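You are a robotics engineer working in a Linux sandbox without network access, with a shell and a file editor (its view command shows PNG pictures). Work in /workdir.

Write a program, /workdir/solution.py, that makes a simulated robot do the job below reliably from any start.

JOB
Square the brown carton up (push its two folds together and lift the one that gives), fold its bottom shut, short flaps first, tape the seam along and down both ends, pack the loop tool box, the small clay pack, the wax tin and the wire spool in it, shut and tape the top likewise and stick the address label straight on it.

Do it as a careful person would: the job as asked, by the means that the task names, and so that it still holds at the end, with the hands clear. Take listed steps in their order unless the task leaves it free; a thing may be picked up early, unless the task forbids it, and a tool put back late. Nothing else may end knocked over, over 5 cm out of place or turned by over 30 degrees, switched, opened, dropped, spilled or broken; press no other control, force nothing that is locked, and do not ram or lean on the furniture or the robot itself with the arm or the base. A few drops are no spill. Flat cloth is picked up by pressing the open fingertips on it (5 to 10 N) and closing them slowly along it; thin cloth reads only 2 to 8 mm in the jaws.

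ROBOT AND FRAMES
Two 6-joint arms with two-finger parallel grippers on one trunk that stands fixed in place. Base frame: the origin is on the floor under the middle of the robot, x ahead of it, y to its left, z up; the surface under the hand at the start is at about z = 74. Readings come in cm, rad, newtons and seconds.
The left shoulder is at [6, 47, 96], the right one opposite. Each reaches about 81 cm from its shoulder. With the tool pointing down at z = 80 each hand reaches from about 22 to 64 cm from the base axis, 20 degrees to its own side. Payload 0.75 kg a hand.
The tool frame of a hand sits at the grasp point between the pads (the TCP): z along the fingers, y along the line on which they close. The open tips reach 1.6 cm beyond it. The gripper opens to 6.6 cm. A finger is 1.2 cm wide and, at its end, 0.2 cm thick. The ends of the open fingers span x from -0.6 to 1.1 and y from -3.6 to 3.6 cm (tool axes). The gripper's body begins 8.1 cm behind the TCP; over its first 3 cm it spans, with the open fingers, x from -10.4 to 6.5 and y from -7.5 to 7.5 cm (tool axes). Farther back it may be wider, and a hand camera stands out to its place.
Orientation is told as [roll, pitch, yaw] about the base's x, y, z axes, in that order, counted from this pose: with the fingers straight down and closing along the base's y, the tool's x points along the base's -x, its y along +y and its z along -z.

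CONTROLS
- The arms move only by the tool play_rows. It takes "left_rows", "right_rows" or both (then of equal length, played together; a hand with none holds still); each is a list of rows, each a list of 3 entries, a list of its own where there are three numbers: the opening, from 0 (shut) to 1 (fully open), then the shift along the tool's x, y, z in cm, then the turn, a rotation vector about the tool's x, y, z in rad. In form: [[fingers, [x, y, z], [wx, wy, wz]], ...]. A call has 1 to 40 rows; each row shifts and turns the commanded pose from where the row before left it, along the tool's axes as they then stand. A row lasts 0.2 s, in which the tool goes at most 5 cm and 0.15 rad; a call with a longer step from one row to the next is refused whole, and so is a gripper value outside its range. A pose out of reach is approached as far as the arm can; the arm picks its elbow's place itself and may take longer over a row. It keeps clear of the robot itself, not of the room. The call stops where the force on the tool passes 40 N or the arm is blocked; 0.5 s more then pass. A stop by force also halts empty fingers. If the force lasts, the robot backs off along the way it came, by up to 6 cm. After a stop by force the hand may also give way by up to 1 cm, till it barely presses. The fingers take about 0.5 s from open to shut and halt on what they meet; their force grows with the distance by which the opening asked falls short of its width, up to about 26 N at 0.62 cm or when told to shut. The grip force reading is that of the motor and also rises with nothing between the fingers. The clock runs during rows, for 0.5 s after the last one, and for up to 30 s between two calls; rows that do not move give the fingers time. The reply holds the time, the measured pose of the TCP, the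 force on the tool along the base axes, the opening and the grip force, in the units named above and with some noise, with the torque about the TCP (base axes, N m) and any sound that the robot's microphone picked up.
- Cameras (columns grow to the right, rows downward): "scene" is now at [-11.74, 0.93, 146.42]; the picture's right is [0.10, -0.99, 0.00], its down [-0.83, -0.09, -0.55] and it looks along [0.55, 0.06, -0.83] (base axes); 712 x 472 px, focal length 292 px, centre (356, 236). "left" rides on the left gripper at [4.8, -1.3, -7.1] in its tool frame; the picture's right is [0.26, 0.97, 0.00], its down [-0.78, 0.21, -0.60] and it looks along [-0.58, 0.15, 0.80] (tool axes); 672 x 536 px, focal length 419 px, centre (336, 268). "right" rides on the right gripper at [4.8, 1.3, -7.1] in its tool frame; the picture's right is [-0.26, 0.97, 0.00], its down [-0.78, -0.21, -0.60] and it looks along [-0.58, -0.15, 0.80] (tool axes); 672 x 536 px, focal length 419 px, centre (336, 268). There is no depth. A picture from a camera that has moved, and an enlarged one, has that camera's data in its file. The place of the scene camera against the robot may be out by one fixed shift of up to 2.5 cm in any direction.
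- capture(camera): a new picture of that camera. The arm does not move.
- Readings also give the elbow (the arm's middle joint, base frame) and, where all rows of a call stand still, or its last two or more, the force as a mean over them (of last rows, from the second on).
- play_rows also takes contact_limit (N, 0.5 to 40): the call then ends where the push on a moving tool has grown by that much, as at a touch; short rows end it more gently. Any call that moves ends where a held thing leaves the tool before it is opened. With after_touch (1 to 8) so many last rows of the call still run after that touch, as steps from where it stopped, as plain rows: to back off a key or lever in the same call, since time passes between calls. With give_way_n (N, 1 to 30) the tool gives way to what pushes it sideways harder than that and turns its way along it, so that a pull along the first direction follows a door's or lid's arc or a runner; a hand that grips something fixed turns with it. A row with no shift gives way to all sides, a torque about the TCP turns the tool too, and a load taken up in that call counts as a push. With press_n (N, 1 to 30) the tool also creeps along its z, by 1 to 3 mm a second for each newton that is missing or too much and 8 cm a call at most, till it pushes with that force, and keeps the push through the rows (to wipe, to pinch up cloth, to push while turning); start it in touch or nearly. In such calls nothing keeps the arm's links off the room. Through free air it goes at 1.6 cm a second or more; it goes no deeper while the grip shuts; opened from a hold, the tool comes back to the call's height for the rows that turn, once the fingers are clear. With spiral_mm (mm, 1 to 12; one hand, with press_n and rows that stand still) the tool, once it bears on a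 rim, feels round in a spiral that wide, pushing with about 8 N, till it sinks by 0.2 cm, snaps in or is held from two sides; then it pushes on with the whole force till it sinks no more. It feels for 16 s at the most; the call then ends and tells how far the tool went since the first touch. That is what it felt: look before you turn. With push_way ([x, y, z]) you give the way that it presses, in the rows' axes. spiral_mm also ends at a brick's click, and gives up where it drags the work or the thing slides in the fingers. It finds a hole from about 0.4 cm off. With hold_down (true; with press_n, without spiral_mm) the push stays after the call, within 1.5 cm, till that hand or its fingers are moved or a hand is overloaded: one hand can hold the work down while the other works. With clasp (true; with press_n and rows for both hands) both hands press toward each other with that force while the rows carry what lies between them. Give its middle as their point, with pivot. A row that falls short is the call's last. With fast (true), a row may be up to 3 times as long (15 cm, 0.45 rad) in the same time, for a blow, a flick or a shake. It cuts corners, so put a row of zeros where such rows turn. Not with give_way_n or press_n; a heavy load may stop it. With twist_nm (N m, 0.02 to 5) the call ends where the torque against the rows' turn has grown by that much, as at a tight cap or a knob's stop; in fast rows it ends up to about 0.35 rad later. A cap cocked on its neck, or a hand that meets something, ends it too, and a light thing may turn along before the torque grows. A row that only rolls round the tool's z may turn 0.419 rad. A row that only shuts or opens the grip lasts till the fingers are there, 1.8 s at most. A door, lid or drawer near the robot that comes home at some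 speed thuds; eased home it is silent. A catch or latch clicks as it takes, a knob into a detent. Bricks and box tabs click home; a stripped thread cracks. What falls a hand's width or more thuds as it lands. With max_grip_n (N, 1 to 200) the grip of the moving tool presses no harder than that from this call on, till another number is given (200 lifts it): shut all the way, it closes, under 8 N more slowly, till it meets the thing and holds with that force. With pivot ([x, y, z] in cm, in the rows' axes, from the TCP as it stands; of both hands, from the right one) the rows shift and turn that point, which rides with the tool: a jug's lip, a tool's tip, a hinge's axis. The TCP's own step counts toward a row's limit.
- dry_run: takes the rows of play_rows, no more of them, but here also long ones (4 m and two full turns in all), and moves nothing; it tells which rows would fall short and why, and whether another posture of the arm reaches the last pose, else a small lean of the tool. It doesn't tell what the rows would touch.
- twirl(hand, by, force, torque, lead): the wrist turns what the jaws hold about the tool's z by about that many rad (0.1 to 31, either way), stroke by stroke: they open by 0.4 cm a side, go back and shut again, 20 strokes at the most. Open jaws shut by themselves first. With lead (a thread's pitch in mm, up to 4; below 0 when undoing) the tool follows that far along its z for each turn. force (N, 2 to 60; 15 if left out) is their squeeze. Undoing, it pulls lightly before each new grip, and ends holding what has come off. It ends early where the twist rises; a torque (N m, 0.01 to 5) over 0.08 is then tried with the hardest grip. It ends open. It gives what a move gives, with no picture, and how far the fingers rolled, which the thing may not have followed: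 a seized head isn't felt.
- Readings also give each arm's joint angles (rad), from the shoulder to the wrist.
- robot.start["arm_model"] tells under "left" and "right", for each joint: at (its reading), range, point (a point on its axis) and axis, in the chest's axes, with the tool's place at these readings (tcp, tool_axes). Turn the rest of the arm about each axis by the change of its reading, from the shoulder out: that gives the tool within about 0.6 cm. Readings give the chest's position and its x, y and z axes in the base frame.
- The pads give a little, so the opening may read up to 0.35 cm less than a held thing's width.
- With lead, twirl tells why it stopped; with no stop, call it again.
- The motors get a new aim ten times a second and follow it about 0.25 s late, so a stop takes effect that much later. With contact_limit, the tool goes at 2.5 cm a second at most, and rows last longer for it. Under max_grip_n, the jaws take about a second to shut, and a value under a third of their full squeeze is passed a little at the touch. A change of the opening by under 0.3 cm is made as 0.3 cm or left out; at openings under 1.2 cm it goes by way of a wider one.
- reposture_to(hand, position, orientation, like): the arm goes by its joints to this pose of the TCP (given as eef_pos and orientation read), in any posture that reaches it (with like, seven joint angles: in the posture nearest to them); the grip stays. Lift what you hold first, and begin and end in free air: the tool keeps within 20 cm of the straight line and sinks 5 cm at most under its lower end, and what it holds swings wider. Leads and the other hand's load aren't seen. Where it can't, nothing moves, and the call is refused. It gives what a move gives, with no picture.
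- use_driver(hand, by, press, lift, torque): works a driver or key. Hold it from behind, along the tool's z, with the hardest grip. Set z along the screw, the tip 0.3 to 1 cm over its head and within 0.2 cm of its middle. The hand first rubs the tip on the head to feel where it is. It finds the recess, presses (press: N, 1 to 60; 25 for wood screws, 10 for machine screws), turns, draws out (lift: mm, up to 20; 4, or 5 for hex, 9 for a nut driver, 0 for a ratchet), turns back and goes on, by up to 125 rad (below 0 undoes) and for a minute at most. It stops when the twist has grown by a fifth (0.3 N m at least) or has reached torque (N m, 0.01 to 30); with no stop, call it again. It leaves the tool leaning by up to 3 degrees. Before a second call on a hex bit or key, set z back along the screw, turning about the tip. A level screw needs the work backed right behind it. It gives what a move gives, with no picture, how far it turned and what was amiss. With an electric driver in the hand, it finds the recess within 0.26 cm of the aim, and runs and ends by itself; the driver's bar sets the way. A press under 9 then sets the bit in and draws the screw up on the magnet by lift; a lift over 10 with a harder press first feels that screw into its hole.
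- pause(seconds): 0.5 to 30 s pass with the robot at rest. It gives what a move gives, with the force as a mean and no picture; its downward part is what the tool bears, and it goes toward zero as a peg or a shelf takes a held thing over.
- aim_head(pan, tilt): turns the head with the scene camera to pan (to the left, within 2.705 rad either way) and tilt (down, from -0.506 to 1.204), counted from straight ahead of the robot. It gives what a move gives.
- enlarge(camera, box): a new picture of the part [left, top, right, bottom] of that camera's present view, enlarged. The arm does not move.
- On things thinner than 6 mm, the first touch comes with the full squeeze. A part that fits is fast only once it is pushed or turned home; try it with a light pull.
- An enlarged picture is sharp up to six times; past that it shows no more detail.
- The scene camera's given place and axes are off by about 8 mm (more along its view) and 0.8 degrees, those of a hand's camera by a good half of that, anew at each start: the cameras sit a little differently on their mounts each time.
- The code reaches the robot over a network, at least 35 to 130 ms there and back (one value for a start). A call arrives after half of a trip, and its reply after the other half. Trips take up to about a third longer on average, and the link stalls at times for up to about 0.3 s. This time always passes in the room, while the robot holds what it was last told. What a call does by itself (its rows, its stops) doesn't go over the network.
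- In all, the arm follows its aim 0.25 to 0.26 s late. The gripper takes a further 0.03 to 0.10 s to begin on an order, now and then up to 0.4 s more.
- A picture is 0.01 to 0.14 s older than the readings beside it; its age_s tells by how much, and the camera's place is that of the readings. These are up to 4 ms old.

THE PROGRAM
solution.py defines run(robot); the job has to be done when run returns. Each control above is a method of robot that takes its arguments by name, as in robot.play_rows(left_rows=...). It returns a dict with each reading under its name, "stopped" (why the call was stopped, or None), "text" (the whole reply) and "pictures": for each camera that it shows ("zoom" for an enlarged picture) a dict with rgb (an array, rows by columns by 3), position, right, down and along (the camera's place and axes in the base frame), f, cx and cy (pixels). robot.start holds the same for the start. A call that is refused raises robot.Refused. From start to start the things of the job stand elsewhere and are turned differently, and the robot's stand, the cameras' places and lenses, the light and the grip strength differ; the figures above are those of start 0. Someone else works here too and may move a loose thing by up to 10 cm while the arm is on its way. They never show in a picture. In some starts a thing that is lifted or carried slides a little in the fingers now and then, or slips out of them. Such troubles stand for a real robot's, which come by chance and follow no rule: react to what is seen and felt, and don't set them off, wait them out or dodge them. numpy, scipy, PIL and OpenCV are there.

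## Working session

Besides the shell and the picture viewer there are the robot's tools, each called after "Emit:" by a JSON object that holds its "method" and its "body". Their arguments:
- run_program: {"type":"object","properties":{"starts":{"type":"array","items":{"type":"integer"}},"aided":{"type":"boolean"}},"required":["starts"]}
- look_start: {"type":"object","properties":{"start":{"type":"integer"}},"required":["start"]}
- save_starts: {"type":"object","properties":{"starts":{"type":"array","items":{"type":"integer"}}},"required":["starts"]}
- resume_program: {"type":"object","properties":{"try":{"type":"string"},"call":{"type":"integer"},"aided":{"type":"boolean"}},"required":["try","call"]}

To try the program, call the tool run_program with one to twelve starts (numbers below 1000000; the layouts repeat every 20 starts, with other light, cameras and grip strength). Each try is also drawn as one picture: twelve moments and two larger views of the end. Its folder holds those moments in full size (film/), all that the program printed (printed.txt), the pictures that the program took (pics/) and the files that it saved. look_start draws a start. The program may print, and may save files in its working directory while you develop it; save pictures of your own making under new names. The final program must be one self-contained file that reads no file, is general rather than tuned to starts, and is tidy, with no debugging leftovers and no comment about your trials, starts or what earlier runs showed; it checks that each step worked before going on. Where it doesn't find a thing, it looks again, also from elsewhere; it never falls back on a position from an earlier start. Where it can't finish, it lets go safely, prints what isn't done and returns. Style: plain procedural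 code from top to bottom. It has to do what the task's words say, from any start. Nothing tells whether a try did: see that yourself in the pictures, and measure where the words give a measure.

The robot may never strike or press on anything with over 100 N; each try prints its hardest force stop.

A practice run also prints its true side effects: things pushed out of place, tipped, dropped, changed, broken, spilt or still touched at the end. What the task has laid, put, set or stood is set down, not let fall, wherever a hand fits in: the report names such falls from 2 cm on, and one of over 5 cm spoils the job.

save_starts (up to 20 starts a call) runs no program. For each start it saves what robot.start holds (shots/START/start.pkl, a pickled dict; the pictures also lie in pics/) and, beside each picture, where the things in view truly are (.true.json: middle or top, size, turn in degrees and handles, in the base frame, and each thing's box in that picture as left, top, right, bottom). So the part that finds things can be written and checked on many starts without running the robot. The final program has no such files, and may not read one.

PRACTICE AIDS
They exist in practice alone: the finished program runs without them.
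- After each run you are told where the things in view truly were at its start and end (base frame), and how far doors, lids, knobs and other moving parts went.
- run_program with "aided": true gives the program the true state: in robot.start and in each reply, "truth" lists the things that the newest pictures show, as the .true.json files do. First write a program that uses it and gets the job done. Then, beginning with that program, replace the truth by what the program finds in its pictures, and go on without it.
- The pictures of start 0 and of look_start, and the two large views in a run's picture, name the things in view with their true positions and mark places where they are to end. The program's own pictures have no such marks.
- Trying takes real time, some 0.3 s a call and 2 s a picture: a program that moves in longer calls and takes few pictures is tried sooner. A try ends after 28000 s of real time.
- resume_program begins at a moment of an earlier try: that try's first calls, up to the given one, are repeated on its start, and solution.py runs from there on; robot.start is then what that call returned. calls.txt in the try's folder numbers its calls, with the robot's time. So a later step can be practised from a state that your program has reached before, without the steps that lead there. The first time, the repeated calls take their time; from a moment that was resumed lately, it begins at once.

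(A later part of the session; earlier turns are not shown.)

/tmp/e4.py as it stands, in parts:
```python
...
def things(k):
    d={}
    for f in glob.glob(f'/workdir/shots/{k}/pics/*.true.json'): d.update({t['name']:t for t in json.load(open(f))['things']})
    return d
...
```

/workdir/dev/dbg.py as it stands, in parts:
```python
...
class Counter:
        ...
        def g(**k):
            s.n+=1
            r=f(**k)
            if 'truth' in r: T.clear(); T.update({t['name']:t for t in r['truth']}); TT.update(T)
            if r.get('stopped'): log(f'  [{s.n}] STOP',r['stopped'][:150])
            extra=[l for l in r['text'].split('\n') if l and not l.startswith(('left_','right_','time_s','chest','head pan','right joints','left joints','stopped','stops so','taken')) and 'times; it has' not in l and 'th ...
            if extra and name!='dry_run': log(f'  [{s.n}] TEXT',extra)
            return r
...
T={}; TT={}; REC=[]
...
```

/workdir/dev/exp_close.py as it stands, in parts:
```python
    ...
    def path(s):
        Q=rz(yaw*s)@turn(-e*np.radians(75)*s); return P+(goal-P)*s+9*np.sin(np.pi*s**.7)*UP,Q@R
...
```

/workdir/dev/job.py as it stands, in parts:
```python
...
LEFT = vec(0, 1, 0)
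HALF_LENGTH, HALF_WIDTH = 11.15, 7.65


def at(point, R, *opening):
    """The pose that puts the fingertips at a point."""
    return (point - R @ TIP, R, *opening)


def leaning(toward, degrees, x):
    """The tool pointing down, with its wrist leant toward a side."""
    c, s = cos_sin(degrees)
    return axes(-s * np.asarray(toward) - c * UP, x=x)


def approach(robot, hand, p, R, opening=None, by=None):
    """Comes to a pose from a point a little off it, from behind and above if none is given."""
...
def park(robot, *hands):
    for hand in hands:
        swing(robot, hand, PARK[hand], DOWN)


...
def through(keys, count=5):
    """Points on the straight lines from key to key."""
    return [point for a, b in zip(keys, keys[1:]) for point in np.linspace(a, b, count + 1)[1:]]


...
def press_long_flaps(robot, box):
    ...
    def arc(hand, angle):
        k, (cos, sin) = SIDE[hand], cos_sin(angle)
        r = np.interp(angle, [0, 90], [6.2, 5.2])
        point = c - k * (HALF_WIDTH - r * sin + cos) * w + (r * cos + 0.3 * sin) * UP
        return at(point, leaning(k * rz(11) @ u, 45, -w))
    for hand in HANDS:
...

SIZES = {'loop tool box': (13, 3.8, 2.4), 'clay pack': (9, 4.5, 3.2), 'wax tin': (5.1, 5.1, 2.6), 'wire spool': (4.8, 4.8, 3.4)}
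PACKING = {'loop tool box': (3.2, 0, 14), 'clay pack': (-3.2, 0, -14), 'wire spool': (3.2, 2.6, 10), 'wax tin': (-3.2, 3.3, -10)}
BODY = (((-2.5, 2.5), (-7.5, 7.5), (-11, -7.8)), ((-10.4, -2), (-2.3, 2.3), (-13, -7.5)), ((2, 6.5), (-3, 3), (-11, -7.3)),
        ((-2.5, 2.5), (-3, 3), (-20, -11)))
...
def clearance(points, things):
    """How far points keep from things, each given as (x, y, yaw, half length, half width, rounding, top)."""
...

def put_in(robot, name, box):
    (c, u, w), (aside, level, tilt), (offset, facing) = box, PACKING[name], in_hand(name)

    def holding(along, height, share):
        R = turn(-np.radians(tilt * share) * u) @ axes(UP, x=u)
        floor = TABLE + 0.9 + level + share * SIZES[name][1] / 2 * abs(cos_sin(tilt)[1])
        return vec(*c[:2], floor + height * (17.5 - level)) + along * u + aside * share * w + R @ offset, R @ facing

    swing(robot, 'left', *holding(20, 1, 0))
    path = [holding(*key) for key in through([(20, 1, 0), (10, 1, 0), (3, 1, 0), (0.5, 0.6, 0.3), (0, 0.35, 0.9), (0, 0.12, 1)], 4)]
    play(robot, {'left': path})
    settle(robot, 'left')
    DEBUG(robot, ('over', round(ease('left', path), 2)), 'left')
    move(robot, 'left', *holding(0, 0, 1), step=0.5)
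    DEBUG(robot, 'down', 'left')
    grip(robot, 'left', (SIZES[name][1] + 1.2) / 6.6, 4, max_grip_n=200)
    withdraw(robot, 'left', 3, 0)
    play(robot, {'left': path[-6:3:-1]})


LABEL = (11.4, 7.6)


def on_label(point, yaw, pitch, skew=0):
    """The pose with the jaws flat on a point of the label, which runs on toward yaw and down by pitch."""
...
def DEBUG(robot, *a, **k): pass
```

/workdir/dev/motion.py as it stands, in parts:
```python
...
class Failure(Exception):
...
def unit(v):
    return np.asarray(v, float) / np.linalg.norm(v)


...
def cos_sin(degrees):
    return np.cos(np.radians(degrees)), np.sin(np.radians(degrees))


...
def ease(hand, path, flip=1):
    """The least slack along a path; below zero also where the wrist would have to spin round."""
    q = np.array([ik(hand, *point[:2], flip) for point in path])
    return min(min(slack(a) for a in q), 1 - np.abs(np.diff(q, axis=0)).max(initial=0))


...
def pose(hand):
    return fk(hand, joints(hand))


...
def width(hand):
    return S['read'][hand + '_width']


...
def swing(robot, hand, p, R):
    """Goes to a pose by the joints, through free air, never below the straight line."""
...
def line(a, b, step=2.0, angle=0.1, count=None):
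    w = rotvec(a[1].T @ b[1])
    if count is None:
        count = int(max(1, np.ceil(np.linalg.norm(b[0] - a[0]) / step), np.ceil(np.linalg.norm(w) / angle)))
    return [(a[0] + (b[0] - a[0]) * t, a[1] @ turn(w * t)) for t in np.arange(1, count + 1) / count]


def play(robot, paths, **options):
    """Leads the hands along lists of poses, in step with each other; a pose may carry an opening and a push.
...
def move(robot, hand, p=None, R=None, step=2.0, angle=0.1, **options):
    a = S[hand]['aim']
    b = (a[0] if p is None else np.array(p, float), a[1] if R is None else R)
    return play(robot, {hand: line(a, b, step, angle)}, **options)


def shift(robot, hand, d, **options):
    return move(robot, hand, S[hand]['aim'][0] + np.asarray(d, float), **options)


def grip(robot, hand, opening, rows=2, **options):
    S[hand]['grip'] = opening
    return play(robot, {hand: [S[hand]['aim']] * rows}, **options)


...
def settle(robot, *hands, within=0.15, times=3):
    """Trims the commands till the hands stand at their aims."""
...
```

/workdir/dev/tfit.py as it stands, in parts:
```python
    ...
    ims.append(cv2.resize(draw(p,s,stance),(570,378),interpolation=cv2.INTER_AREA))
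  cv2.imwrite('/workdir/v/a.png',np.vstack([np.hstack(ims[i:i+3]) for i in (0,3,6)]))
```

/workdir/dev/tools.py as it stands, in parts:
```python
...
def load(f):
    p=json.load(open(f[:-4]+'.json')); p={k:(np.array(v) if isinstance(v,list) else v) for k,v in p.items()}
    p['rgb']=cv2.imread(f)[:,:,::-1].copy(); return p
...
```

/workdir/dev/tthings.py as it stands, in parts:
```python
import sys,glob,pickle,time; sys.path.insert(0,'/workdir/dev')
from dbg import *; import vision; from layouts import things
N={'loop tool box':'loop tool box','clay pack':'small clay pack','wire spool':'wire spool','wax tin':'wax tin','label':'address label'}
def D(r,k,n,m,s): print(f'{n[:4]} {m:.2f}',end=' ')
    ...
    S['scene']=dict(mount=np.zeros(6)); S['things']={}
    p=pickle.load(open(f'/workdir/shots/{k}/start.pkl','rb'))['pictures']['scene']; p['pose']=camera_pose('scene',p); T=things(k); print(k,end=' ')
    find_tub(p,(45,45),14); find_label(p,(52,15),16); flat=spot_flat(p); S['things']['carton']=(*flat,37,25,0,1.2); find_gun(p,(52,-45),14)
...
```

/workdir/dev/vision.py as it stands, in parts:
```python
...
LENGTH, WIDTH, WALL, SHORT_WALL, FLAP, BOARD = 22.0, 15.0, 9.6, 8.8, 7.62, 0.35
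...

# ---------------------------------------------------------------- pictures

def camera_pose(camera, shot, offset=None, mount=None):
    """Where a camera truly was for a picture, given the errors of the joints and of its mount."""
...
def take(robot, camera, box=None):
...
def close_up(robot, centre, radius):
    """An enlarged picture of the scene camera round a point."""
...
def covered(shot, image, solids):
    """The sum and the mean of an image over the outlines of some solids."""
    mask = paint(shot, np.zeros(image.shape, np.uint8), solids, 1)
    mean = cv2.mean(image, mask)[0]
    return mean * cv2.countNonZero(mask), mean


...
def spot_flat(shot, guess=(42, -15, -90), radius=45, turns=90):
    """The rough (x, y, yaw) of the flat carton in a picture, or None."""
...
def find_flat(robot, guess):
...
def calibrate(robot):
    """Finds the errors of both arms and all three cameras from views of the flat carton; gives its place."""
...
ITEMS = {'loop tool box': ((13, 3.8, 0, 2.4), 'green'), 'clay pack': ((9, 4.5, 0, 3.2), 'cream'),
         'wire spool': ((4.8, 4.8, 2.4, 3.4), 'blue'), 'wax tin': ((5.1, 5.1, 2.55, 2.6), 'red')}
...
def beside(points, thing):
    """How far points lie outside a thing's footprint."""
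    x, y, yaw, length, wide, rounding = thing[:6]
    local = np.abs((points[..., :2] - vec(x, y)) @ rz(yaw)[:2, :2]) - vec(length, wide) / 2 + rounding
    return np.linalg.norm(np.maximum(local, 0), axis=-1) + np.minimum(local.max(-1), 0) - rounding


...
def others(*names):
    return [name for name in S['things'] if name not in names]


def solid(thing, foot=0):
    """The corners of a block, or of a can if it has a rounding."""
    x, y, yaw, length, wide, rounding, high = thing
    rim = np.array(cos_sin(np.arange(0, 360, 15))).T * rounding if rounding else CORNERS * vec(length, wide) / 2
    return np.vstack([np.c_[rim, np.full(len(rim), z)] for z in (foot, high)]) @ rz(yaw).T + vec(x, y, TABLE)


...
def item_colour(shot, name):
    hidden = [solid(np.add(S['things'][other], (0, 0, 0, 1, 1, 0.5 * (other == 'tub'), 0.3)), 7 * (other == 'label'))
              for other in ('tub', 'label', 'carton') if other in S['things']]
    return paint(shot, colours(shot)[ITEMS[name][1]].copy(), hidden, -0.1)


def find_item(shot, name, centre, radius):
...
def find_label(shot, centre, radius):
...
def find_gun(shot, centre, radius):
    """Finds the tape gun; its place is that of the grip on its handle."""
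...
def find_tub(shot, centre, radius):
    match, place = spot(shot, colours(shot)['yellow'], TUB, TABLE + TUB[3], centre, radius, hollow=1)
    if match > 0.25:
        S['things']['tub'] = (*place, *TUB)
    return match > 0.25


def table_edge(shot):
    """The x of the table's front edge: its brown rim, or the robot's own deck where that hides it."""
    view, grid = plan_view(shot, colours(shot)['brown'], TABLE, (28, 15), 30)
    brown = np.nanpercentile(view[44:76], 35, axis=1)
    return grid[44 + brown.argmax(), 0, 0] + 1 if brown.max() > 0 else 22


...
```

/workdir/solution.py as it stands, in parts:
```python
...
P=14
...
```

```bash
cd /workdir && cat > dev/front.py <<'E'
from job import *

BODY = (((-2.5, 2.5), (-7.5, 7.5), (-11, -7.8)), ((-10.4, -2), (-2.3, 2.3), (-13, -7.5)), ((2, 6.5), (-3, 3), (-11, -7.3)),
        ((-2.5, 2.5), (-3, 3), (-20, -11)))


def lattice(*ranges, spacing=2.5):
    return np.stack(np.meshgrid(*[np.linspace(a, b, 1 + int(np.ceil((b - a) / spacing))) for a, b in ranges]), -1).reshape(-1, 3)


def hull(p, R, opening):
    """Points all over a hand."""
    fingers = [(0.25 + x * (0.85 + 0.05 * k), side * (3.3 * opening + y * (0.3 + 0.2 * k)), 1.56 - k)
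               for k in range(0, 9, 2) for x in (-1, 1) for side in (-1, 1) for y in (0, 1)]
    return p + np.vstack([BODY_POINTS, fingers]) @ R.T


BODY_POINTS = np.vstack([lattice(*part) for part in BODY])


def placed(points, place):
    return points @ rz(place[2]).T + vec(*place[:2], TABLE)


# ---------------------------------------------------------------- looking round

def look_for(robot, name, find, places):
    """Seeks a thing round each of some places (x, y, radius), at last with the arms out of the way."""
    for parked in (False, True):
        if parked:
            park(robot, *HANDS)
        for x, y, radius in places:
            if find(close_up(robot, vec(x, y, TABLE + 2), radius + 6), (x, y), radius):
                return
    raise Failure(f'the {name} was not found')


def look_for_item(robot, name):
    last = [(*S['things'][name][:2], 13)] if name in S['things'] else []
    look_for(robot, name, lambda shot, *where: find_item(shot, name, *where), last + [(43, 21, 23), (42, 45, 22), (42, -20, 22)])


def note_flat(place):
    S['flat'], S['things']['carton'] = place, (*place, LENGTH + WIDTH, WALL + 2 * FLAP, 0, 1.2)


def survey(robot):
    S['things'] = {}
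    note_flat(calibrate(robot))
    S['overview'] = take(robot, 'scene')
    S['edge'] = table_edge(S['overview'])
    S['station'] = vec(np.clip(S['edge'] + 6.5, 33.5, 37), -10.4, 11)
    look_for(robot, 'tape gun', find_gun, [(53, -45, 13), (50, -45, 24)])
    look_for(robot, 'label', find_label, [(53, 16, 14), (48, 20, 24)])
    shot = close_up(robot, vec(45, 25, TABLE), 29)
    find_tub(shot, (46, 45), 14)
    for name in ITEMS:
        if not find_item(shot, name, (43, 21), 23):
            look_for_item(robot, name)


# ---------------------------------------------------------------- picking the items

def in_hand(place, lean=16, tilt=0, slide=0):
    """The tool's pose on an item that lies at a place."""
    R = rz(place[2]) @ rx(tilt) @ leaning(vec(1, 0, 0), lean, vec(1, 0, 0))
    return at(placed(vec(slide - lean / 50, 0, 0.9 + abs(tilt) / 30), place), R)


def item_opening(name):
    return min(1, (ITEMS[name][0][1] + 2.2) / 6.6)


def over_item(p, R):
    """The pose from which the hand's camera sees the item that the given pose would grip."""
    return p + 11.5 * UP + 6 * unit(R[:, 0] * vec(1, 1, 0)), R


def grasp_merit(name, place, style=()):
    """Above zero where the left hand can reach an item at a place and fits in there."""
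    p, R = in_hand(place, *style)
    reach = ease('left', [(p, R), (p + 9 * UP, R), over_item(p, R)])
    if reach < 0:
        return -5 + reach
    return min(clearance(hull(p, R, item_opening(name)), others(name)) - 0.3, 8 * reach, 1.5) + 0.1 * reach


def best_grasp(name, place, styles=((),)):
    """Merit, turn from the item's own yaw and style of the best grasp."""
    turns = range(0, 360, 20 if ITEMS[name][0][2] else 180)
    return max(((grasp_merit(name, place + vec(0, 0, a), style) - np.abs(style) @ vec(0.004, 0.03, 0.08)[:len(style)], a, style)
                for a in turns for style in styles), key=first)


def all_styles(name):
    spare = (ITEMS[name][0][0] - ITEMS[name][0][1]) / 3
    return [(lean, tilt, slide) for lean in (-25, -12, 0, 16, 32, 44) for tilt in (-14, 0, 14) for slide in {-spare, 0, spare}]


def item_place(name):
    return vec(*S['things'][name][:3])


def pick(robot, name, styles):
    """Lifts an item with the left hand, looking at it on the way; gives its place and the style, or None if no style fits."""
    size = ITEMS[name][0]
    for _ in range(6):
        known = item_place(name)
        merit, turned, style = best_grasp(name, known, styles)
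        DEBUG(robot, 'grasp', name, known, merit, turned, style)
        if merit < -0.3:
            return None
        p, R = over_item(*in_hand(known + vec(0, 0, turned), *style))
        S['left']['grip'] = item_opening(name)
        swing(robot, 'left', p + 7 * UP, R)
        move(robot, 'left', p)
        if not find_item(take(robot, 'left'), name, known, 12):
            park(robot, 'left')
            look_for_item(robot, name)
            continue
        place = item_place(name)
        if np.linalg.norm((place - known)[:2]) > 1.5:
            continue
        place[2] = known[2] + turned + (0 if size[2] else (place[2] - known[2] + 90) % 180 - 90)
        p, R = in_hand(place, *style)
        move(robot, 'left', p + 10 * UP, R)
        move(robot, 'left', p + 4.5 * UP)
        settle(robot, 'left')
        shot = take(robot, 'left')
        there = covered(shot, item_colour(shot, name), [solid(S['things'][name])])[1]
        DEBUG(robot, 'item', name + ' there', there, shot)
        if there > 0.05 and not move(robot, 'left', p, step=0.7):
            settle(robot, 'left', within=0.25, times=1)
            grip(robot, 'left', 0, 7, max_grip_n=12)
            S['left']['carrying'] = True
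            shift(robot, 'left', 5 * UP, step=1)
            if holds_item(name):
                return place, style
            release(robot, name)
        move(robot, 'left', p + 18 * UP)
    raise Failure(f'the {name} could not be picked up')


def holds_item(name):
    DEBUG(None, 'width', 'left')
    return 2 < width('left') < ITEMS[name][0][1] + 0.7


def release(robot, name):
    S['left']['carrying'] = False
    grip(robot, 'left', min(1, (ITEMS[name][0][1] + 1.3) / 6.6), 4, max_grip_n=200)


def free_place(name, start, style):
    """A place near by, out of the way of the work, where a held item can be set down and taken again."""
    size, choices = ITEMS[name][0], []
    footprint = lattice((-size[0] / 2, size[0] / 2), (-size[1] / 2, size[1] / 2), (0, 0), spacing=2) if not size[2] else solid((0, 0, 0, *size)) - TABLE * UP
    for x, y, yaw in lattice((S['edge'] + 4, 56), (18, 66), (-15, 15), spacing=2.5)[::3] * vec(1, 1, 12):
        place = vec(x, y, yaw)
        points = placed(footprint, place)
        room = min(clearance(points, others(name)), points[:, 0].min() - S['edge'] + 1, in_the_way((*place, *size)) + 1)
        if room > 2:
            choices.append((min(room, 5) - 0.06 * np.linalg.norm((place - start) * vec(1, 1, 0.05)), place))
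    for _, place in sorted(choices, key=first, reverse=True):
        if min(grasp_merit(name, place, style), best_grasp(name, place)[0]) > 0.8:
            return place
    return None


def in_the_way(thing):
    """How far a thing keeps from the room that the work on the carton needs."""
    return np.maximum(beside(S['room'], thing), S['room'][:, 2] - TABLE - thing[6]).min()


def shift_item(robot, name):
    """Sets an item down at a free place."""
    held = pick(robot, name, all_styles(name))
    if held is None:
        raise Failure(f'the {name} lies where it cannot be gripped')
    start, style = held
    goal = free_place(name, start, style)
    goal = start if goal is None else goal
    DEBUG(robot, 'goal', name, goal)
    size = ITEMS[name][0]
    low = min(clearance(np.vstack([solid((*place, *size)), hull(*in_hand(place, *style), 1)]) + 5 * UP, others(name))
              for place in np.linspace(start, goal, 12)) > 0.8
    p, R = in_hand(goal, *style)
    lift = (5 if low else 13) * UP
    if not (move(robot, 'left', in_hand(start, *style)[0] + lift) or swing(robot, 'left', p + lift, R)) and holds_item(name):
        move(robot, 'left', p + 1.5 * UP)
        settle(robot, 'left')
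        move(robot, 'left', p - 0.15 * UP, step=0.4)
        S['things'][name] = (*goal, *size)
    release(robot, name)
    shift(robot, 'left', 18 * UP)


def clear_room(robot):
    for _ in range(8):
        blocking = [name for name in ITEMS if name in S['things'] and in_the_way(S['things'][name]) < 0.7]
        if not blocking:
            return
        shift_item(robot, max(blocking, key=lambda name: best_grasp(name, item_place(name), all_styles(name))[0]))
        park(robot, 'left')
        shot = close_up(robot, vec(45, 28, TABLE), 32)
        for name in ITEMS:
            if name in S['things'] and not find_item(shot, name, item_place(name), 12):
                look_for_item(robot, name)
    raise Failure('no room could be made for the carton')


# ---------------------------------------------------------------- squaring the carton

def at_left_fold(flat, gap, height, lean, push=0):
    e = rz(flat[2])[:, 0]
    return *at(placed(vec(-18.5 - gap, 0, height), flat), leaning(-e, lean, e)), 0.75, push * e


def at_right_fold(flat, angle, gap, below, push=0):
    e, (c, s) = rz(flat[2])[:, 0], cos_sin(angle)
    return *at(placed(vec(4.1 + 15 * c + gap, 0, 15 * s - below), flat), leaning(e, 4, e)), 0.75, -push * e


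def squaring_room(flat):
    """Points that the carton and the hands come to as it is squared."""
    sheet = lattice((-18.7, 18.7), (-12.6, 12.6), (0, 0))
    wall = lattice((0, 10.6), (-12.6, 12.6), (0, 0)) @ [(-1, 0, 0.95), (0, 1, 0), UP] - vec(18.7, 0, 0)
    hands = [at_left_fold(flat, 1.3, 0, 20), at_left_fold(flat, 0.5, 0.2, 38), at_right_fold(flat, 0, 1.3, 0)]
    return np.vstack([placed(np.vstack([sheet, wall]), flat)] + [hull(*pose[:3]) for pose in hands])


def plan_room(robot):
    """Chooses where the flat carton is to be squared, as far from the items as the gun and the feeder allow."""
    def merit(flat):
        room = clearance(squaring_room(flat), others('carton', *ITEMS))
        return 3 * min(room, 2) - 0.25 * abs(flat[1] + 18) - 0.4 * (flat[0] - near) - 0.1 * abs(flat[2] + 82)

    near = max(37.5, S['edge'] + 9)
    S['goal'] = max(lattice((near, near + 4), (-23, -9), (-20, -14), spacing=1) * vec(1, 1, 5), key=merit)
    sheet = lattice((-18.7, 18.7), (-12.6, 12.6), (0, 0))
    S['room'] = np.vstack([squaring_room(S['goal']), placed(lattice((-11, 11), (-14, 19), (0, 0)), S['station'])]
                          + [placed(sheet, place) for place in np.linspace(S['flat'], S['goal'], 5)[1:]])
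    DEBUG(robot, 'goal', 'flat', S['flat'], S['goal'], merit(S['goal']))


def slide_flat(robot):
    """Drags the flat carton to its goal under the right hand's fingertips."""
    def pressing(place, height, push):
        return *at(placed(vec(1, 0, height), place), rz(place[2] + 90) @ DOWN), 1, -push * UP

    for _ in range(6):
        note_flat(find_flat(robot, S['flat']))
        DEBUG(robot, 'goal', 'flat is', S['flat'])
        flat, goal = S['flat'], S['goal']
        if (np.abs(flat - goal) < (1.2, 1.2, 4)).all():
            return
        approach(robot, 'right', *pressing(flat, 3, 0)[:3], 12 * UP)
        play(robot, {'right': [pressing(flat, *key) for key in through([(3, 0), (0.9, 0), (0.9, 12)])]})
        count = 3 + int(np.abs((goal - flat) / vec(1, 1, 3)).max())
        play(robot, {'right': [pressing(place, 0.9, 12) for place in np.linspace(flat, goal, count)]})
        DEBUG(robot, 'dragged', 'right')
        play(robot, {'right': [pressing(goal, *key) for key in through([(0.9, 12), (0.9, 0), (12, 0)])]})
        park(robot, 'right')
    raise Failure('the flat carton could not be brought to a free place')
E
python3 - <<'E'
s=open('/workdir/dev/job.py').read()
a=s.index("BODY = (("); b=s.index("def put_in")
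s=s[:a]+"\n\n"+s[b:]
s=s.replace("HALF_LENGTH, HALF_WIDTH = 11.15, 7.65\n","").replace("LABEL = (11.4, 7.6)\n\n\n","").replace("leaning(k * rz(11) @ u, 45, -w)","leaning(k * rz(11) @ u, 45 - 5 * k, -w)")
open('/workdir/dev/job.py','w').write(s)
E
cat > /tmp/plan.py <<'E'
import sys,pickle,time; sys.path.insert(0,'/workdir/dev')
from dbg import *; import front; from front import *; from layouts import things
N={'loop tool box':'loop tool box','clay pack':'small clay pack','wire spool':'wire spool','wax tin':'wax tin'}
tiles=[]; sc=3.3; P=lambda x,y:(int((68-y)*sc),int((80-x)*sc))
for k in range(20):
    S['scene']=dict(mount=np.zeros(6)); S['things']={}; t0=time.time()
    p=pickle.load(open(f'/workdir/shots/{k}/start.pkl','rb'))['pictures']['scene']; p['pose']=camera_pose('scene',p); T=things(k)
    t=T['loop tool box']; find_item(p,'loop tool box',t['centre'],8); S['scene']['mount'][:2]=np.subtract(t['centre'][:2],S['things']['loop tool box'][:2]); p['pose']=camera_pose('scene',p)
    find_tub(p,(45,45),14); find_label(p,(52,15),16); note_flat(spot_flat(p)); find_gun(p,(52,-45),14); S['edge']=max(22,table_edge(p)); S['station']=vec(np.clip(S['edge']+6.5,33.5,37),-10.4,11)
    for n in N: S['things'][n]=(*T[N[n]]['centre'][:2],T[N[n]]['yaw'],*ITEMS[n][0])
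    plan_room(None); im=np.full((int(64*sc),int(125*sc),3),255,np.uint8); out=f"{k} {S['goal']} r{clearance(squaring_room(S['goal']),others('carton',*ITEMS)):.1f} "
    for q in S['room']:
        if q[2]<78: cv2.circle(im,P(*q[:2]),1,(150,200,255),-1)
    def draw(t,col): cv2.polylines(im,[cv2.convexHull(np.array([P(*c[:2]) for c in solid(t)]))],True,col)
    for t in S['things'].values(): draw(t,(0,0,0))
    for _ in range(4):
        bl=[n for n in ITEMS if in_the_way(S['things'][n])<.7]
        if not bl: break
        n=max(bl,key=lambda n:best_grasp(n,item_place(n),all_styles(n))[0]); m,a,sty=best_grasp(n,item_place(n),all_styles(n)); g=free_place(n,item_place(n)+vec(0,0,a),sty); out+=f'{n[:4]} {m:.1f} {np.round(sty)}; '
        if g is None: out+='NOPLACE '; break
        cv2.line(im,P(*item_place(n)[:2]),P(*g[:2]),(0,0,255)); S['things'][n]=(*g,*ITEMS[n][0]); draw(S['things'][n],(0,0,255))
    S['things']['carton']=(S['station'][0],-7.5,11,22,23,0,17.5); out+='| '
    for n in ITEMS:
        m=best_grasp(n,item_place(n))[0]
        if m<.5: out+=f'{n[:4]} {m:.1f}/{best_grasp(n,item_place(n),all_styles(n))[0]:.1f} '
        del S['things'][n]
    print(out,round(time.time()-t0)); cv2.line(im,P(S['edge'],68),P(S['edge'],-60),(0,0,0)); cv2.putText(im,str(k),(5,15),0,.5,(0,0,0)); tiles.append(im)
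cv2.imwrite('/workdir/v/a.png',np.vstack([np.hstack(tiles[i:i+4]) for i in range(0,20,4)]))
E
python3 /tmp/plan.py | sed 's/  */ /g'
```

```text
0 [ 37.5 -13. -80. ] r2.6 clay 1.6 [0 0 0]; | 1
1 [ 37.5 -18. -80. ] r3.1 clay 1.6 [0 0 0]; wax 1.5 [ 0. 0. -0.]; | 2
2 [ 39. -18. -80.] r6.4 clay 1.5 [0 0 0]; | 1
3 [ 37.5 -18. -80. ] r3.4 wire 1.5 [ 0. 0. -0.]; | 2
4 [ 37.5 -18. -80. ] r4.4 wax 1.6 [ 0. 0. -0.]; | clay -0.7/0.9 2
5 [ 37.5 -16. -85. ] r2.1 clay 1.6 [0 0 0]; | 1
6 [ 37.5 -15. -85. ] r2.1 clay 1.6 [0 0 0]; | 1
7 [ 37.5 -15. -80. ] r2.1 wax 1.6 [ 0. 0. -0.]; loop 1.5 [0 0 0]; | 2
8 [ 37.5 -18. -80. ] r3.5 clay 1.6 [0 0 0]; loop -0.5 [32. 0. 3.]; | 2
9 [ 37.5 -14. -70. ] r2.6 loop 1.6 [0 0 0]; | 1
10 [ 37.5 -16. -85. ] r2.1 loop 1.6 [0 0 0]; clay 1.6 [0 0 0]; | 2
11 [ 39. -18. -80.] r2.5 clay 1.6 [0 0 0]; | loop -5.3/-0.9 1
12 [ 37.5 -17. -80. ] r2.3 clay 1.6 [0 0 0]; | 1
13 [ 37.5 -16. -80. ] r2.8 wax 1.6 [ 0. 0. -0.]; | clay 0.4/1.5 2
14 [ 37.5 -18. -80. ] r3.1 clay 1.6 [0 0 0]; loop 1.4 [0 0 0]; | 2
15 [ 37.5 -18. -80. ] r3.1 wire 1.5 [ 0. 0. -0.]; | 2
16 [ 37.5 -21. -70. ] r1.6 clay 1.5 [0 0 0]; | 1
17 [ 37.5 -18. -80. ] r3.1 clay 1.6 [0 0 0]; loop 1.1 [ 0 14 0]; | 2
18 [ 37.5 -18. -80. ] r3.1 wax 1.6 [ 0. 0. -0.]; clay 1.5 [0 0 0]; | 2
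19 [ 37.5 -14. -75. ] r2.0 wire 1.6 [ 0. 0. -0.]; | loop 0.3/1.1 2
```

View /workdir/v/a.png

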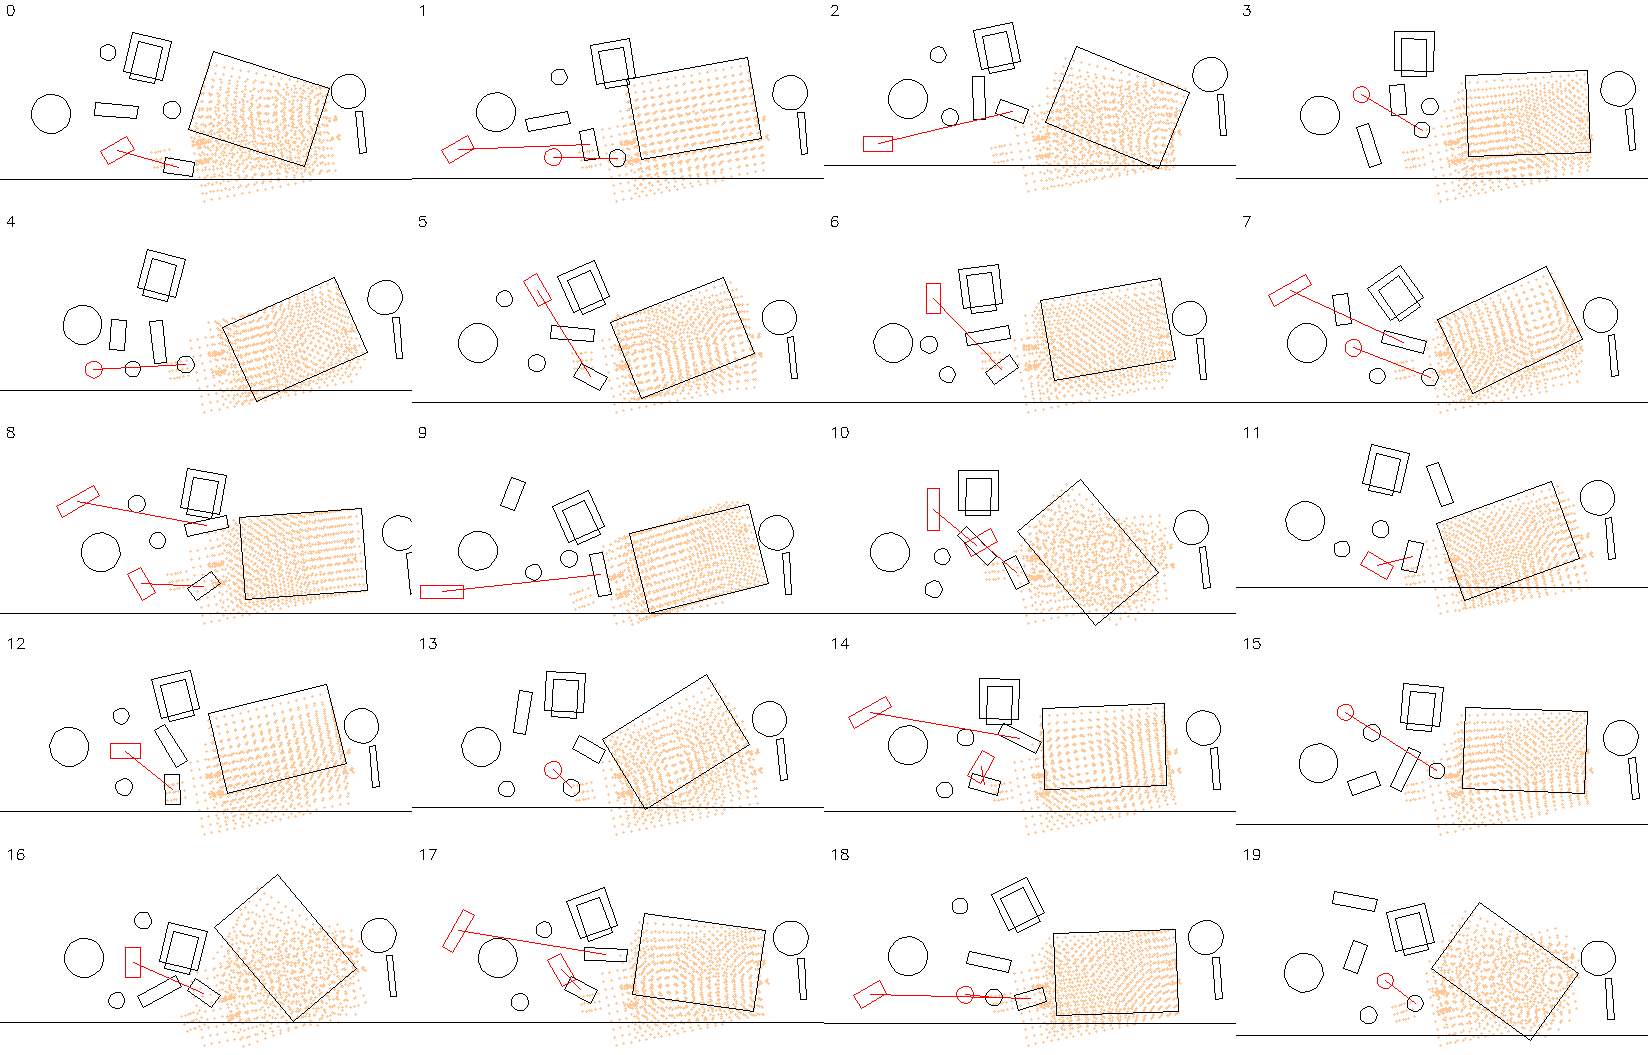

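```bash
cd /workdir && python3 - <<'E'
s=open('dev/front.py').read()
a=s.index("def grasp_merit"); b=s.index("def item_place")
s=s[:a]+'''def grasp_merit(name, place, style):
    """Above zero where the left hand can reach an item at a place and fits in there."""
    p, R = in_hand(place, *style)
    reach = ease('left', [(p, R), (p + 9 * UP, R), over_item(p, R)])
    if reach < 0:
        return reach - 5
    points = hull(p, R, item_opening(name))
    room = min(clearance(points, others(name)), points[:len(BODY_POINTS), 2].min() - TABLE)
    return min(room, 12 * reach, 1.8) + 0.1 * reach


def best_grasp(name, place, styles):
    """The merit, the place with the yaw that the hand takes, and the style of the best grasp."""
    turned = [place + vec(0, 0, angle) for angle in range(0, 360, 20 if ITEMS[name][0][2] else 180)]
    choices = [(grasp_merit(name, place, style), place, style) for place in turned for style in styles]
    return max(choices, key=lambda choice: choice[0] - np.abs(np.subtract(choice[2], USUAL)) @ vec(0.004, 0.025, 0.06))


def all_styles(name):
    spare = (ITEMS[name][0][0] - ITEMS[name][0][1]) / 2.1
    return [(lean, tilt, slide) for lean in (-25, -12, 0, 16, 30, 42, 52) for tilt in (-14, 0, 14)
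            for slide in {-spare, -spare / 2, 0, spare / 2, spare}]


def packing_merit(name, place):
    """The merit of the usual grasp when the carton stands ready to be packed."""
    present, S['things']['carton'] = S['things']['carton'], (*packing_station(), 23, 23, 0, 17.5)
    merit = best_grasp(name, place, [USUAL])[0]
    S['things']['carton'] = present
    return merit


def packing_station():
    return S['station'] + vec(0, 3, 0)


'''+s[b:]
s=s.replace("def in_hand(place, lean=16, tilt=0, slide=0):","USUAL = (16, 0, 0)\n\n\ndef in_hand(place, lean, tilt, slide):")
s=s.replace("""        merit, turned, style = best_grasp(name, known, styles)
        DEBUG(robot, 'grasp', name, known, merit, turned, style)
        if merit < -0.3:
            return None
        p, R = over_item(*in_hand(known + vec(0, 0, turned), *style))""","""        merit, known, style = best_grasp(name, known, styles)
        DEBUG(robot, 'grasp', name, known, merit, style)
        if merit < 0:
            return None
        p, R = over_item(*in_hand(known, *style))""").replace("""        known = item_place(name)
        merit, known, style = best_grasp(name, known, styles)""","""        merit, known, style = best_grasp(name, item_place(name), styles)""").replace("known[2] + turned + (0","known[2] + (0")
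a=s.index("def free_place"); b=s.index("def in_the_way")
s=s[:a]+'''def free_place(name, start, style):
    """A place near by, out of the way of the work, where a held item can be set down and taken again."""
    size, choices = ITEMS[name][0], []
    footprint = solid((0, 0, 0, *size)) - TABLE * UP if size[2] else lattice(*np.outer((*size[:2], 0), (-0.5, 0.5)), spacing=1.5)
    tub = S['things'].get('tub', (46, 37))
    for place in lattice((S['edge'] + 4, 58), (12, tub[1] + 2), (0, 0), spacing=2):
        for place in place + np.outer(range(0, 180, 180 if size[2] else 20), UP):
            points = placed(footprint, place)
            room = min(clearance(points, others(name)), points[:, 0].min() - S['edge'] + 1, in_the_way((*place, *size)) + 0.8)
            if room > 1.8 and (place[0] < tub[0] or place[1] < tub[1] - 9):
                choices.append((min(room, 4) - 0.04 * np.linalg.norm((place - start)[:2]), place))
    for _, place in sorted(choices, key=first, reverse=True):
        merit, place, _ = best_grasp(name, place, [style])
        if min(merit, packing_merit(name, place)) > 0.9:
            return place
    return start


'''+s[b:]
s=s.replace("    goal = start if goal is None else goal\n","")
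s=s.replace("""        blocking = [name for name in ITEMS if name in S['things'] and in_the_way(S['things'][name]) < 0.7]
""","""        blocking = misplaced()
""").replace("def clear_room(",'''def misplaced():
    return [name for name in ITEMS if name in S['things']
            and (in_the_way(S['things'][name]) < 0.5 or packing_merit(name, item_place(name)) < 0.4)]


def clear_room(''')
open('dev/front.py','w').write(s)
t=open('/tmp/plan.py').read()
t=t.replace("bl=[n for n in ITEMS if in_the_way(S['things'][n])<.7]","bl=misplaced()").replace("g=free_place(n,item_place(n)+vec(0,0,a),sty)","g=free_place(n,a,sty)").replace("if g is None","if g is a").replace("m=best_grasp(n,item_place(n))[0]","m=packing_merit(n,item_place(n))")
open('/tmp/plan.py','w').write(t)
E
python3 /tmp/plan.py | sed 's/  */ /g'
```

```text
0 [ 37.5 -13. -80. ] r2.6 clay 1.8 [16 0 0]; | 2
1 [ 37.5 -18. -80. ] r3.1 wax 1.9 [16. 0. -0.]; clay 1.9 [16 0 0]; | 3
2 [ 39. -18. -80.] r6.4 clay 1.8 [16 0 0]; | 2
3 [ 37.5 -18. -80. ] r3.4 wire 1.9 [16. 0. -0.]; | 1
4 [ 37.5 -18. -80. ] r4.4 wax 1.9 [16. 0. -0.]; clay 1.8 [-25. 14. -1.]; | 3
5 [ 37.5 -16. -85. ] r2.1 clay 1.9 [16 0 0]; | 2
6 [ 37.5 -15. -85. ] r2.1 clay 1.8 [16 0 0]; | 2
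7 [ 37.5 -15. -80. ] r2.1 wax 1.9 [16. 0. -0.]; loop 1.8 [16 0 0]; | 3
8 [ 37.5 -18. -80. ] r3.5 clay 1.8 [16 0 0]; loop 0.6 [30. 0. 4.]; | 3
9 [ 37.5 -14. -70. ] r2.6 loop 1.9 [16 0 0]; | 2
10 [ 37.5 -16. -85. ] r2.1 loop 1.9 [16 0 0]; clay 1.9 [16 0 0]; | 4
11 [ 39. -18. -80.] r2.5 clay 1.8 [16 0 0]; loop 1.3 [30. 14. 4.]; | 3
12 [ 37.5 -17. -80. ] r2.3 clay 1.9 [16 0 0]; | 2
13 [ 37.5 -16. -80. ] r2.8 wax 1.9 [16. 0. -0.]; clay 1.8 [16. 0. 1.]; | 3
14 [ 37.5 -18. -80. ] r3.1 clay 1.9 [16 0 0]; loop 1.8 [ 0. 0. -2.]; | 3
15 [ 37.5 -18. -80. ] r3.1 wire 1.9 [16. 0. -0.]; | 1
16 [ 37.5 -21. -70. ] r1.6 clay 1.8 [16 0 0]; | 2
17 [ 37.5 -18. -80. ] r3.1 clay 1.9 [16 0 0]; loop 1.8 [ 0 14 0]; | 4
18 [ 37.5 -18. -80. ] r3.1 wax 1.9 [16. 0. -0.]; clay 1.8 [16 0 0]; | 3
19 [ 37.5 -14. -75. ] r2.0 wire 1.9 [16. 0. -0.]; | loop 0.5/1.8 2
```

View /workdir/v/a.png

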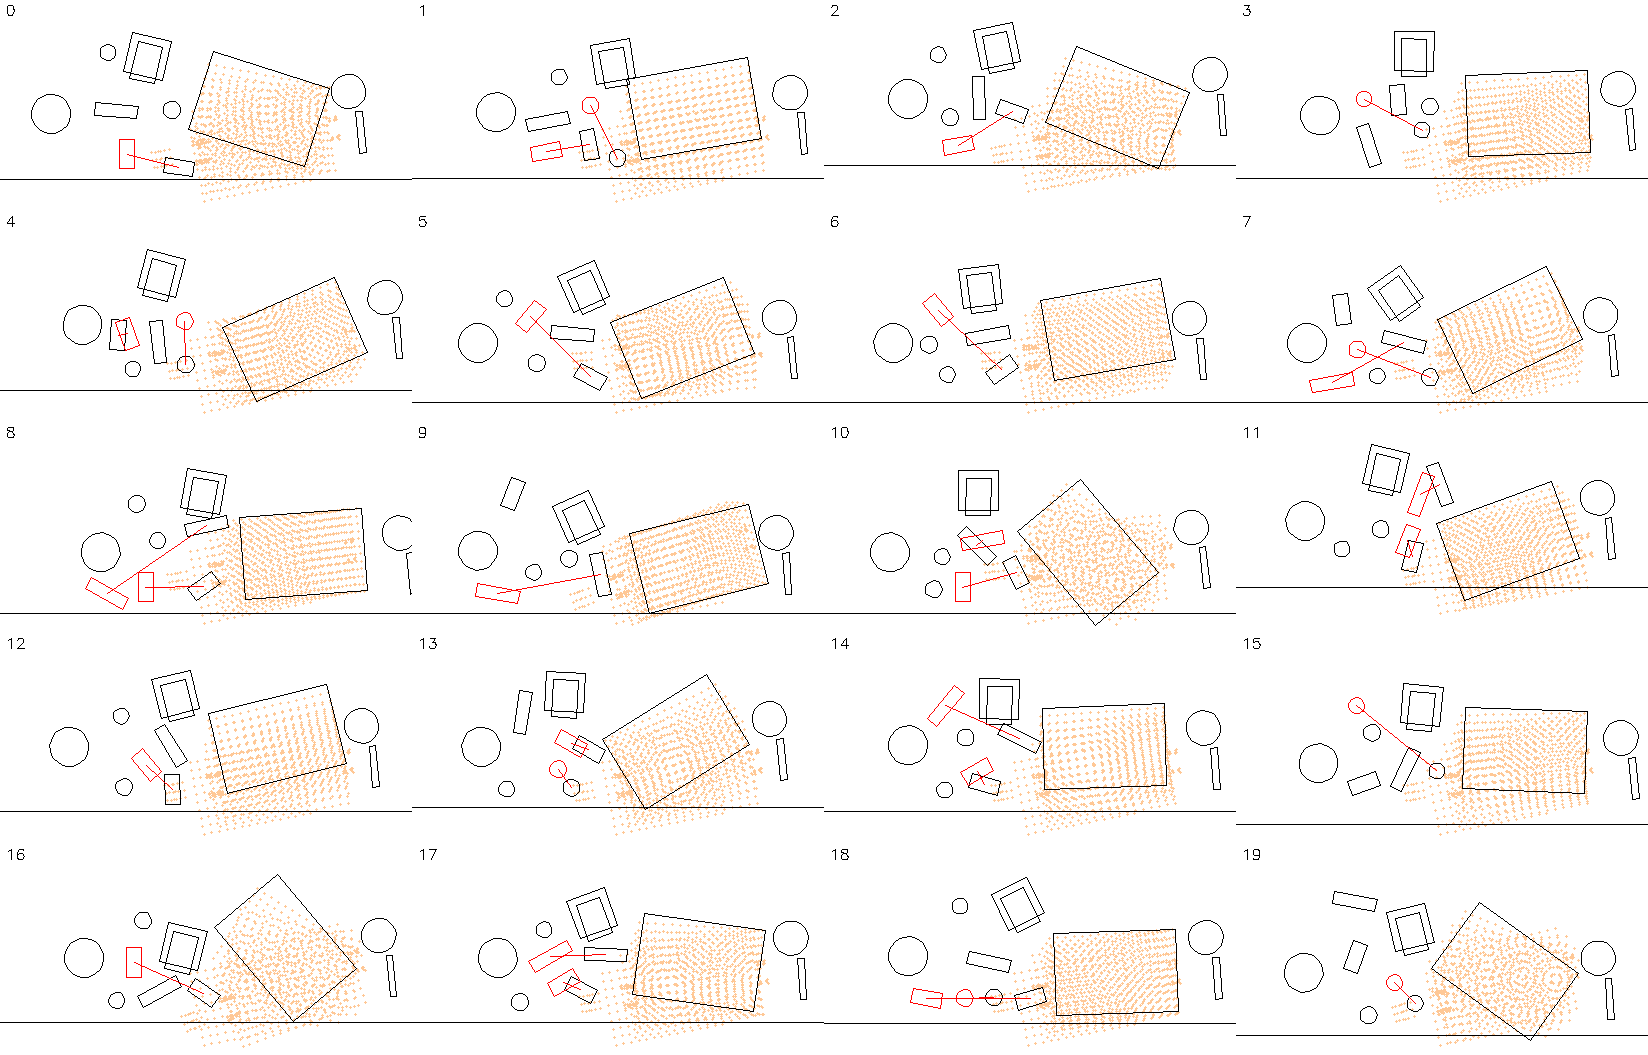

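```bash
cd /workdir && for r in 022 025 031; do echo == $r; head -26 runs/${r}_start6/log.txt | sed 's/  */ /g; s/ w [0-9.]* q.*//; s/ fb=.*lw/ lw/; s/ bb=.*bw/ bw/' | cut -c1-130 | head -$([ $r = 025 ] && echo 4 || echo 24); done
```

```text
== 022
10 l tip [35.5 6. 74.3] e [0.1 0.3 0.4] er [ 0. -0. -0.] F [-7. 16. 15.]
10 r tip [ 41.3 -32.1 75.3] e [ 0.6 -3.5 -0.7] er [-3. 1. -1.] F [ 3. -27. -3.]
10 bw=173 lw=7 rw=7 ([32.3, -6.4, 81.9], -82.0)
25 l tip [35.5 6.1 74.3] e [0.2 0.4 0.4] er [ 0. -0. -0.] F [-6. 13. 10.]
25 r tip [ 41.2 -31. 79.5] e [ 0.4 -2.3 -0.3] er [-2. -0. -1.] F [ 1. -19. 2.]
25 bw=157 lw=23 rw=23 ([32.2, -6.4, 81.9], -82.0)
50 l tip [35.5 6.4 74.5] e [0.1 0.4 0.3] er [-0. -1. -0.] F [-1. 5. 1.]
50 r tip [ 40.8 -26.9 84.6] e [ 0.5 -1.3 0.3] er [-2. -1. -1.] F [ 1. -11. 4.]
50 bw=132 lw=48 rw=48 ([32.3, -6.1, 82.1], -82.0)
70 l tip [35.5 6.6 74.4] e [0.2 0.6 0.2] er [-0. -0. 0.] F [-0. 3. -0.]
70 r tip [ 40.4 -22.3 87.3] e [ 0.7 -1. 0.7] er [-1. -1. -0.] F [ -7. -12. 13.]
70 bw=110 lw=70 rw=70 ([32.4, -6.0, 82.1], -82.0)
80 l tip [35.5 6.6 74.4] e [0.2 0.5 0.2] er [-0. -0. 0.] F [0. 6. 2.]
80 r tip [ 40. -19.7 88.2] e [ 0.7 -0.8 0.9] er [-0. -2. -0.] F [-3. -7. 12.]
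80 bw=98 lw=82 rw=82 ([32.4, -6.1, 82.2], -82.0)
90 l tip [35.5 6.6 74.4] e [0.2 0.5 0.2] er [-0. -0. 0.] F [-0. 5. 3.]
90 r tip [ 39.4 -16.5 88.4] e [ 0.6 -0.2 0.9] er [ 0. -1. -0.] F [-1. -6. 8.]
90 bw=86 lw=94 rw=94 ([32.4, -6.1, 82.2], -82.0)
100 l tip [35.5 6.7 74.4] e [0.2 0.6 0.2] er [-0. 0. 1.] F [-2. 8. 3.]
100 r tip [ 39.2 -14.5 88.3] e [ 0.8 -0.8 1. ] er [-0. -1. -0.] F [ -7. -13. 12.]
100 bw=78 lw=102 rw=102 ([32.4, -6.2, 82.2], -82.0)
== done sq1 call 103 t 131.3
rel bw=85 lw=95 rw=95 ([32.4, -6.2, 82.1], -82.0)
rel bw=98 lw=82 rw=82 ([32.4, -6.1, 82.1], -82.0)
== 025
135 bb=0 lw=134 rw=134 ([31.7, -5.1, 81.9], -82.0)
 r tip [37.5 -7.2 83.9] e [ 0.1 -0.5 0.2] er [-0. -0. -0.] F [ -6. -11. 1.]
rest bw=105 lw=75 ([31.7, -4.1, 81.8], -81.0)
brown carton {'centre': [35.8, -3.4, 74.2], 'yaw': -81.0, 'tilt': 0}
== 031
on r tip [ 38.8 -14.9 89.4] e [0.2 0. 0.6] er [-0. -0. -0.] F [-2. -2. 16.]
on bb=0 lw=75 rw=75 
90 r tip [ 38.2 -10.9 89.9] e [0.2 0.1 0.6] er [ 0. -0. 0.] F [-6. -4. 4.]
90 bb=0 lw=91 rw=91 
110 r tip [37.4 -5.9 89.1] e [0.2 0.1 0.5] er [ 0. -1. -0.] F [-5. -6. 2.]
110 bb=0 lw=110 rw=110 
130 r tip [36.7 -1.5 86.3] e [ 0.1 -0. 0.2] er [-0. -0. -0.] F [-5. -9. 0.]
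130 bb=0 lw=130 rw=130 ([31.8, -4.8, 81.9], -81.0)
147 r tip [37.1 1.4 85.7] e [ 1. -0.1 2.8] er [ 2. -2. -0.] F [ -6. -16. 19.]
147 bb=0 lw=135 rw=135 ([32.4, -3.5, 81.8], -81.0)
120 r tip [36.8 -3.4 87.6] e [-0.1 0.2 -0.2] er [-0. 0. 0.] F [6. 8. 1.]
120 bb=0 lw=122 rw=122 
92 r tip [ 37.9 -10.3 89.8] e [-0. 0.2 0.1] er [-0. 0. 0.] F [5. 6. 2.]
92 bb=0 lw=94 rw=94 
rest bw=94 lw=86 
== done sq3 call 133 t 170.1
down l tip [42.8 -9.7 96.2] e [-0.2 -0. 0.6] er [-0. 0. 0.] F [ 0. -1. -2.]
down bb=-1 lw=84 ([34.9, -8.1, 90.6], -93.0)
== done stand call 147 t 195.6
{'left': array([36.4, 2.6, 90.8]), 'right': array([ 35.4, -19.7, 90.8])}
[np.float64(0.71), np.float64(0.71), np.float64(0.73), np.float64(0.74), np.float64(0.75), np.float64(0.75), np.float64(0.71), np.
[np.float64(0.8), np.float64(0.78), np.float64(0.76), np.float64(0.74), np.float64(0.71), np.float64(0.69), np.float64(0.66), np.f
pre l tip [36.4 4.7 96.2] e [-0.1 -0.1 -0.1] er [-0. 0. -0.] F [ 1. -2. -1.]
pre r tip [ 35.3 -21.9 96.3] e [0. 0. 0.1] er [0. 0. 0.] F [ 1. -1. 3.]
```

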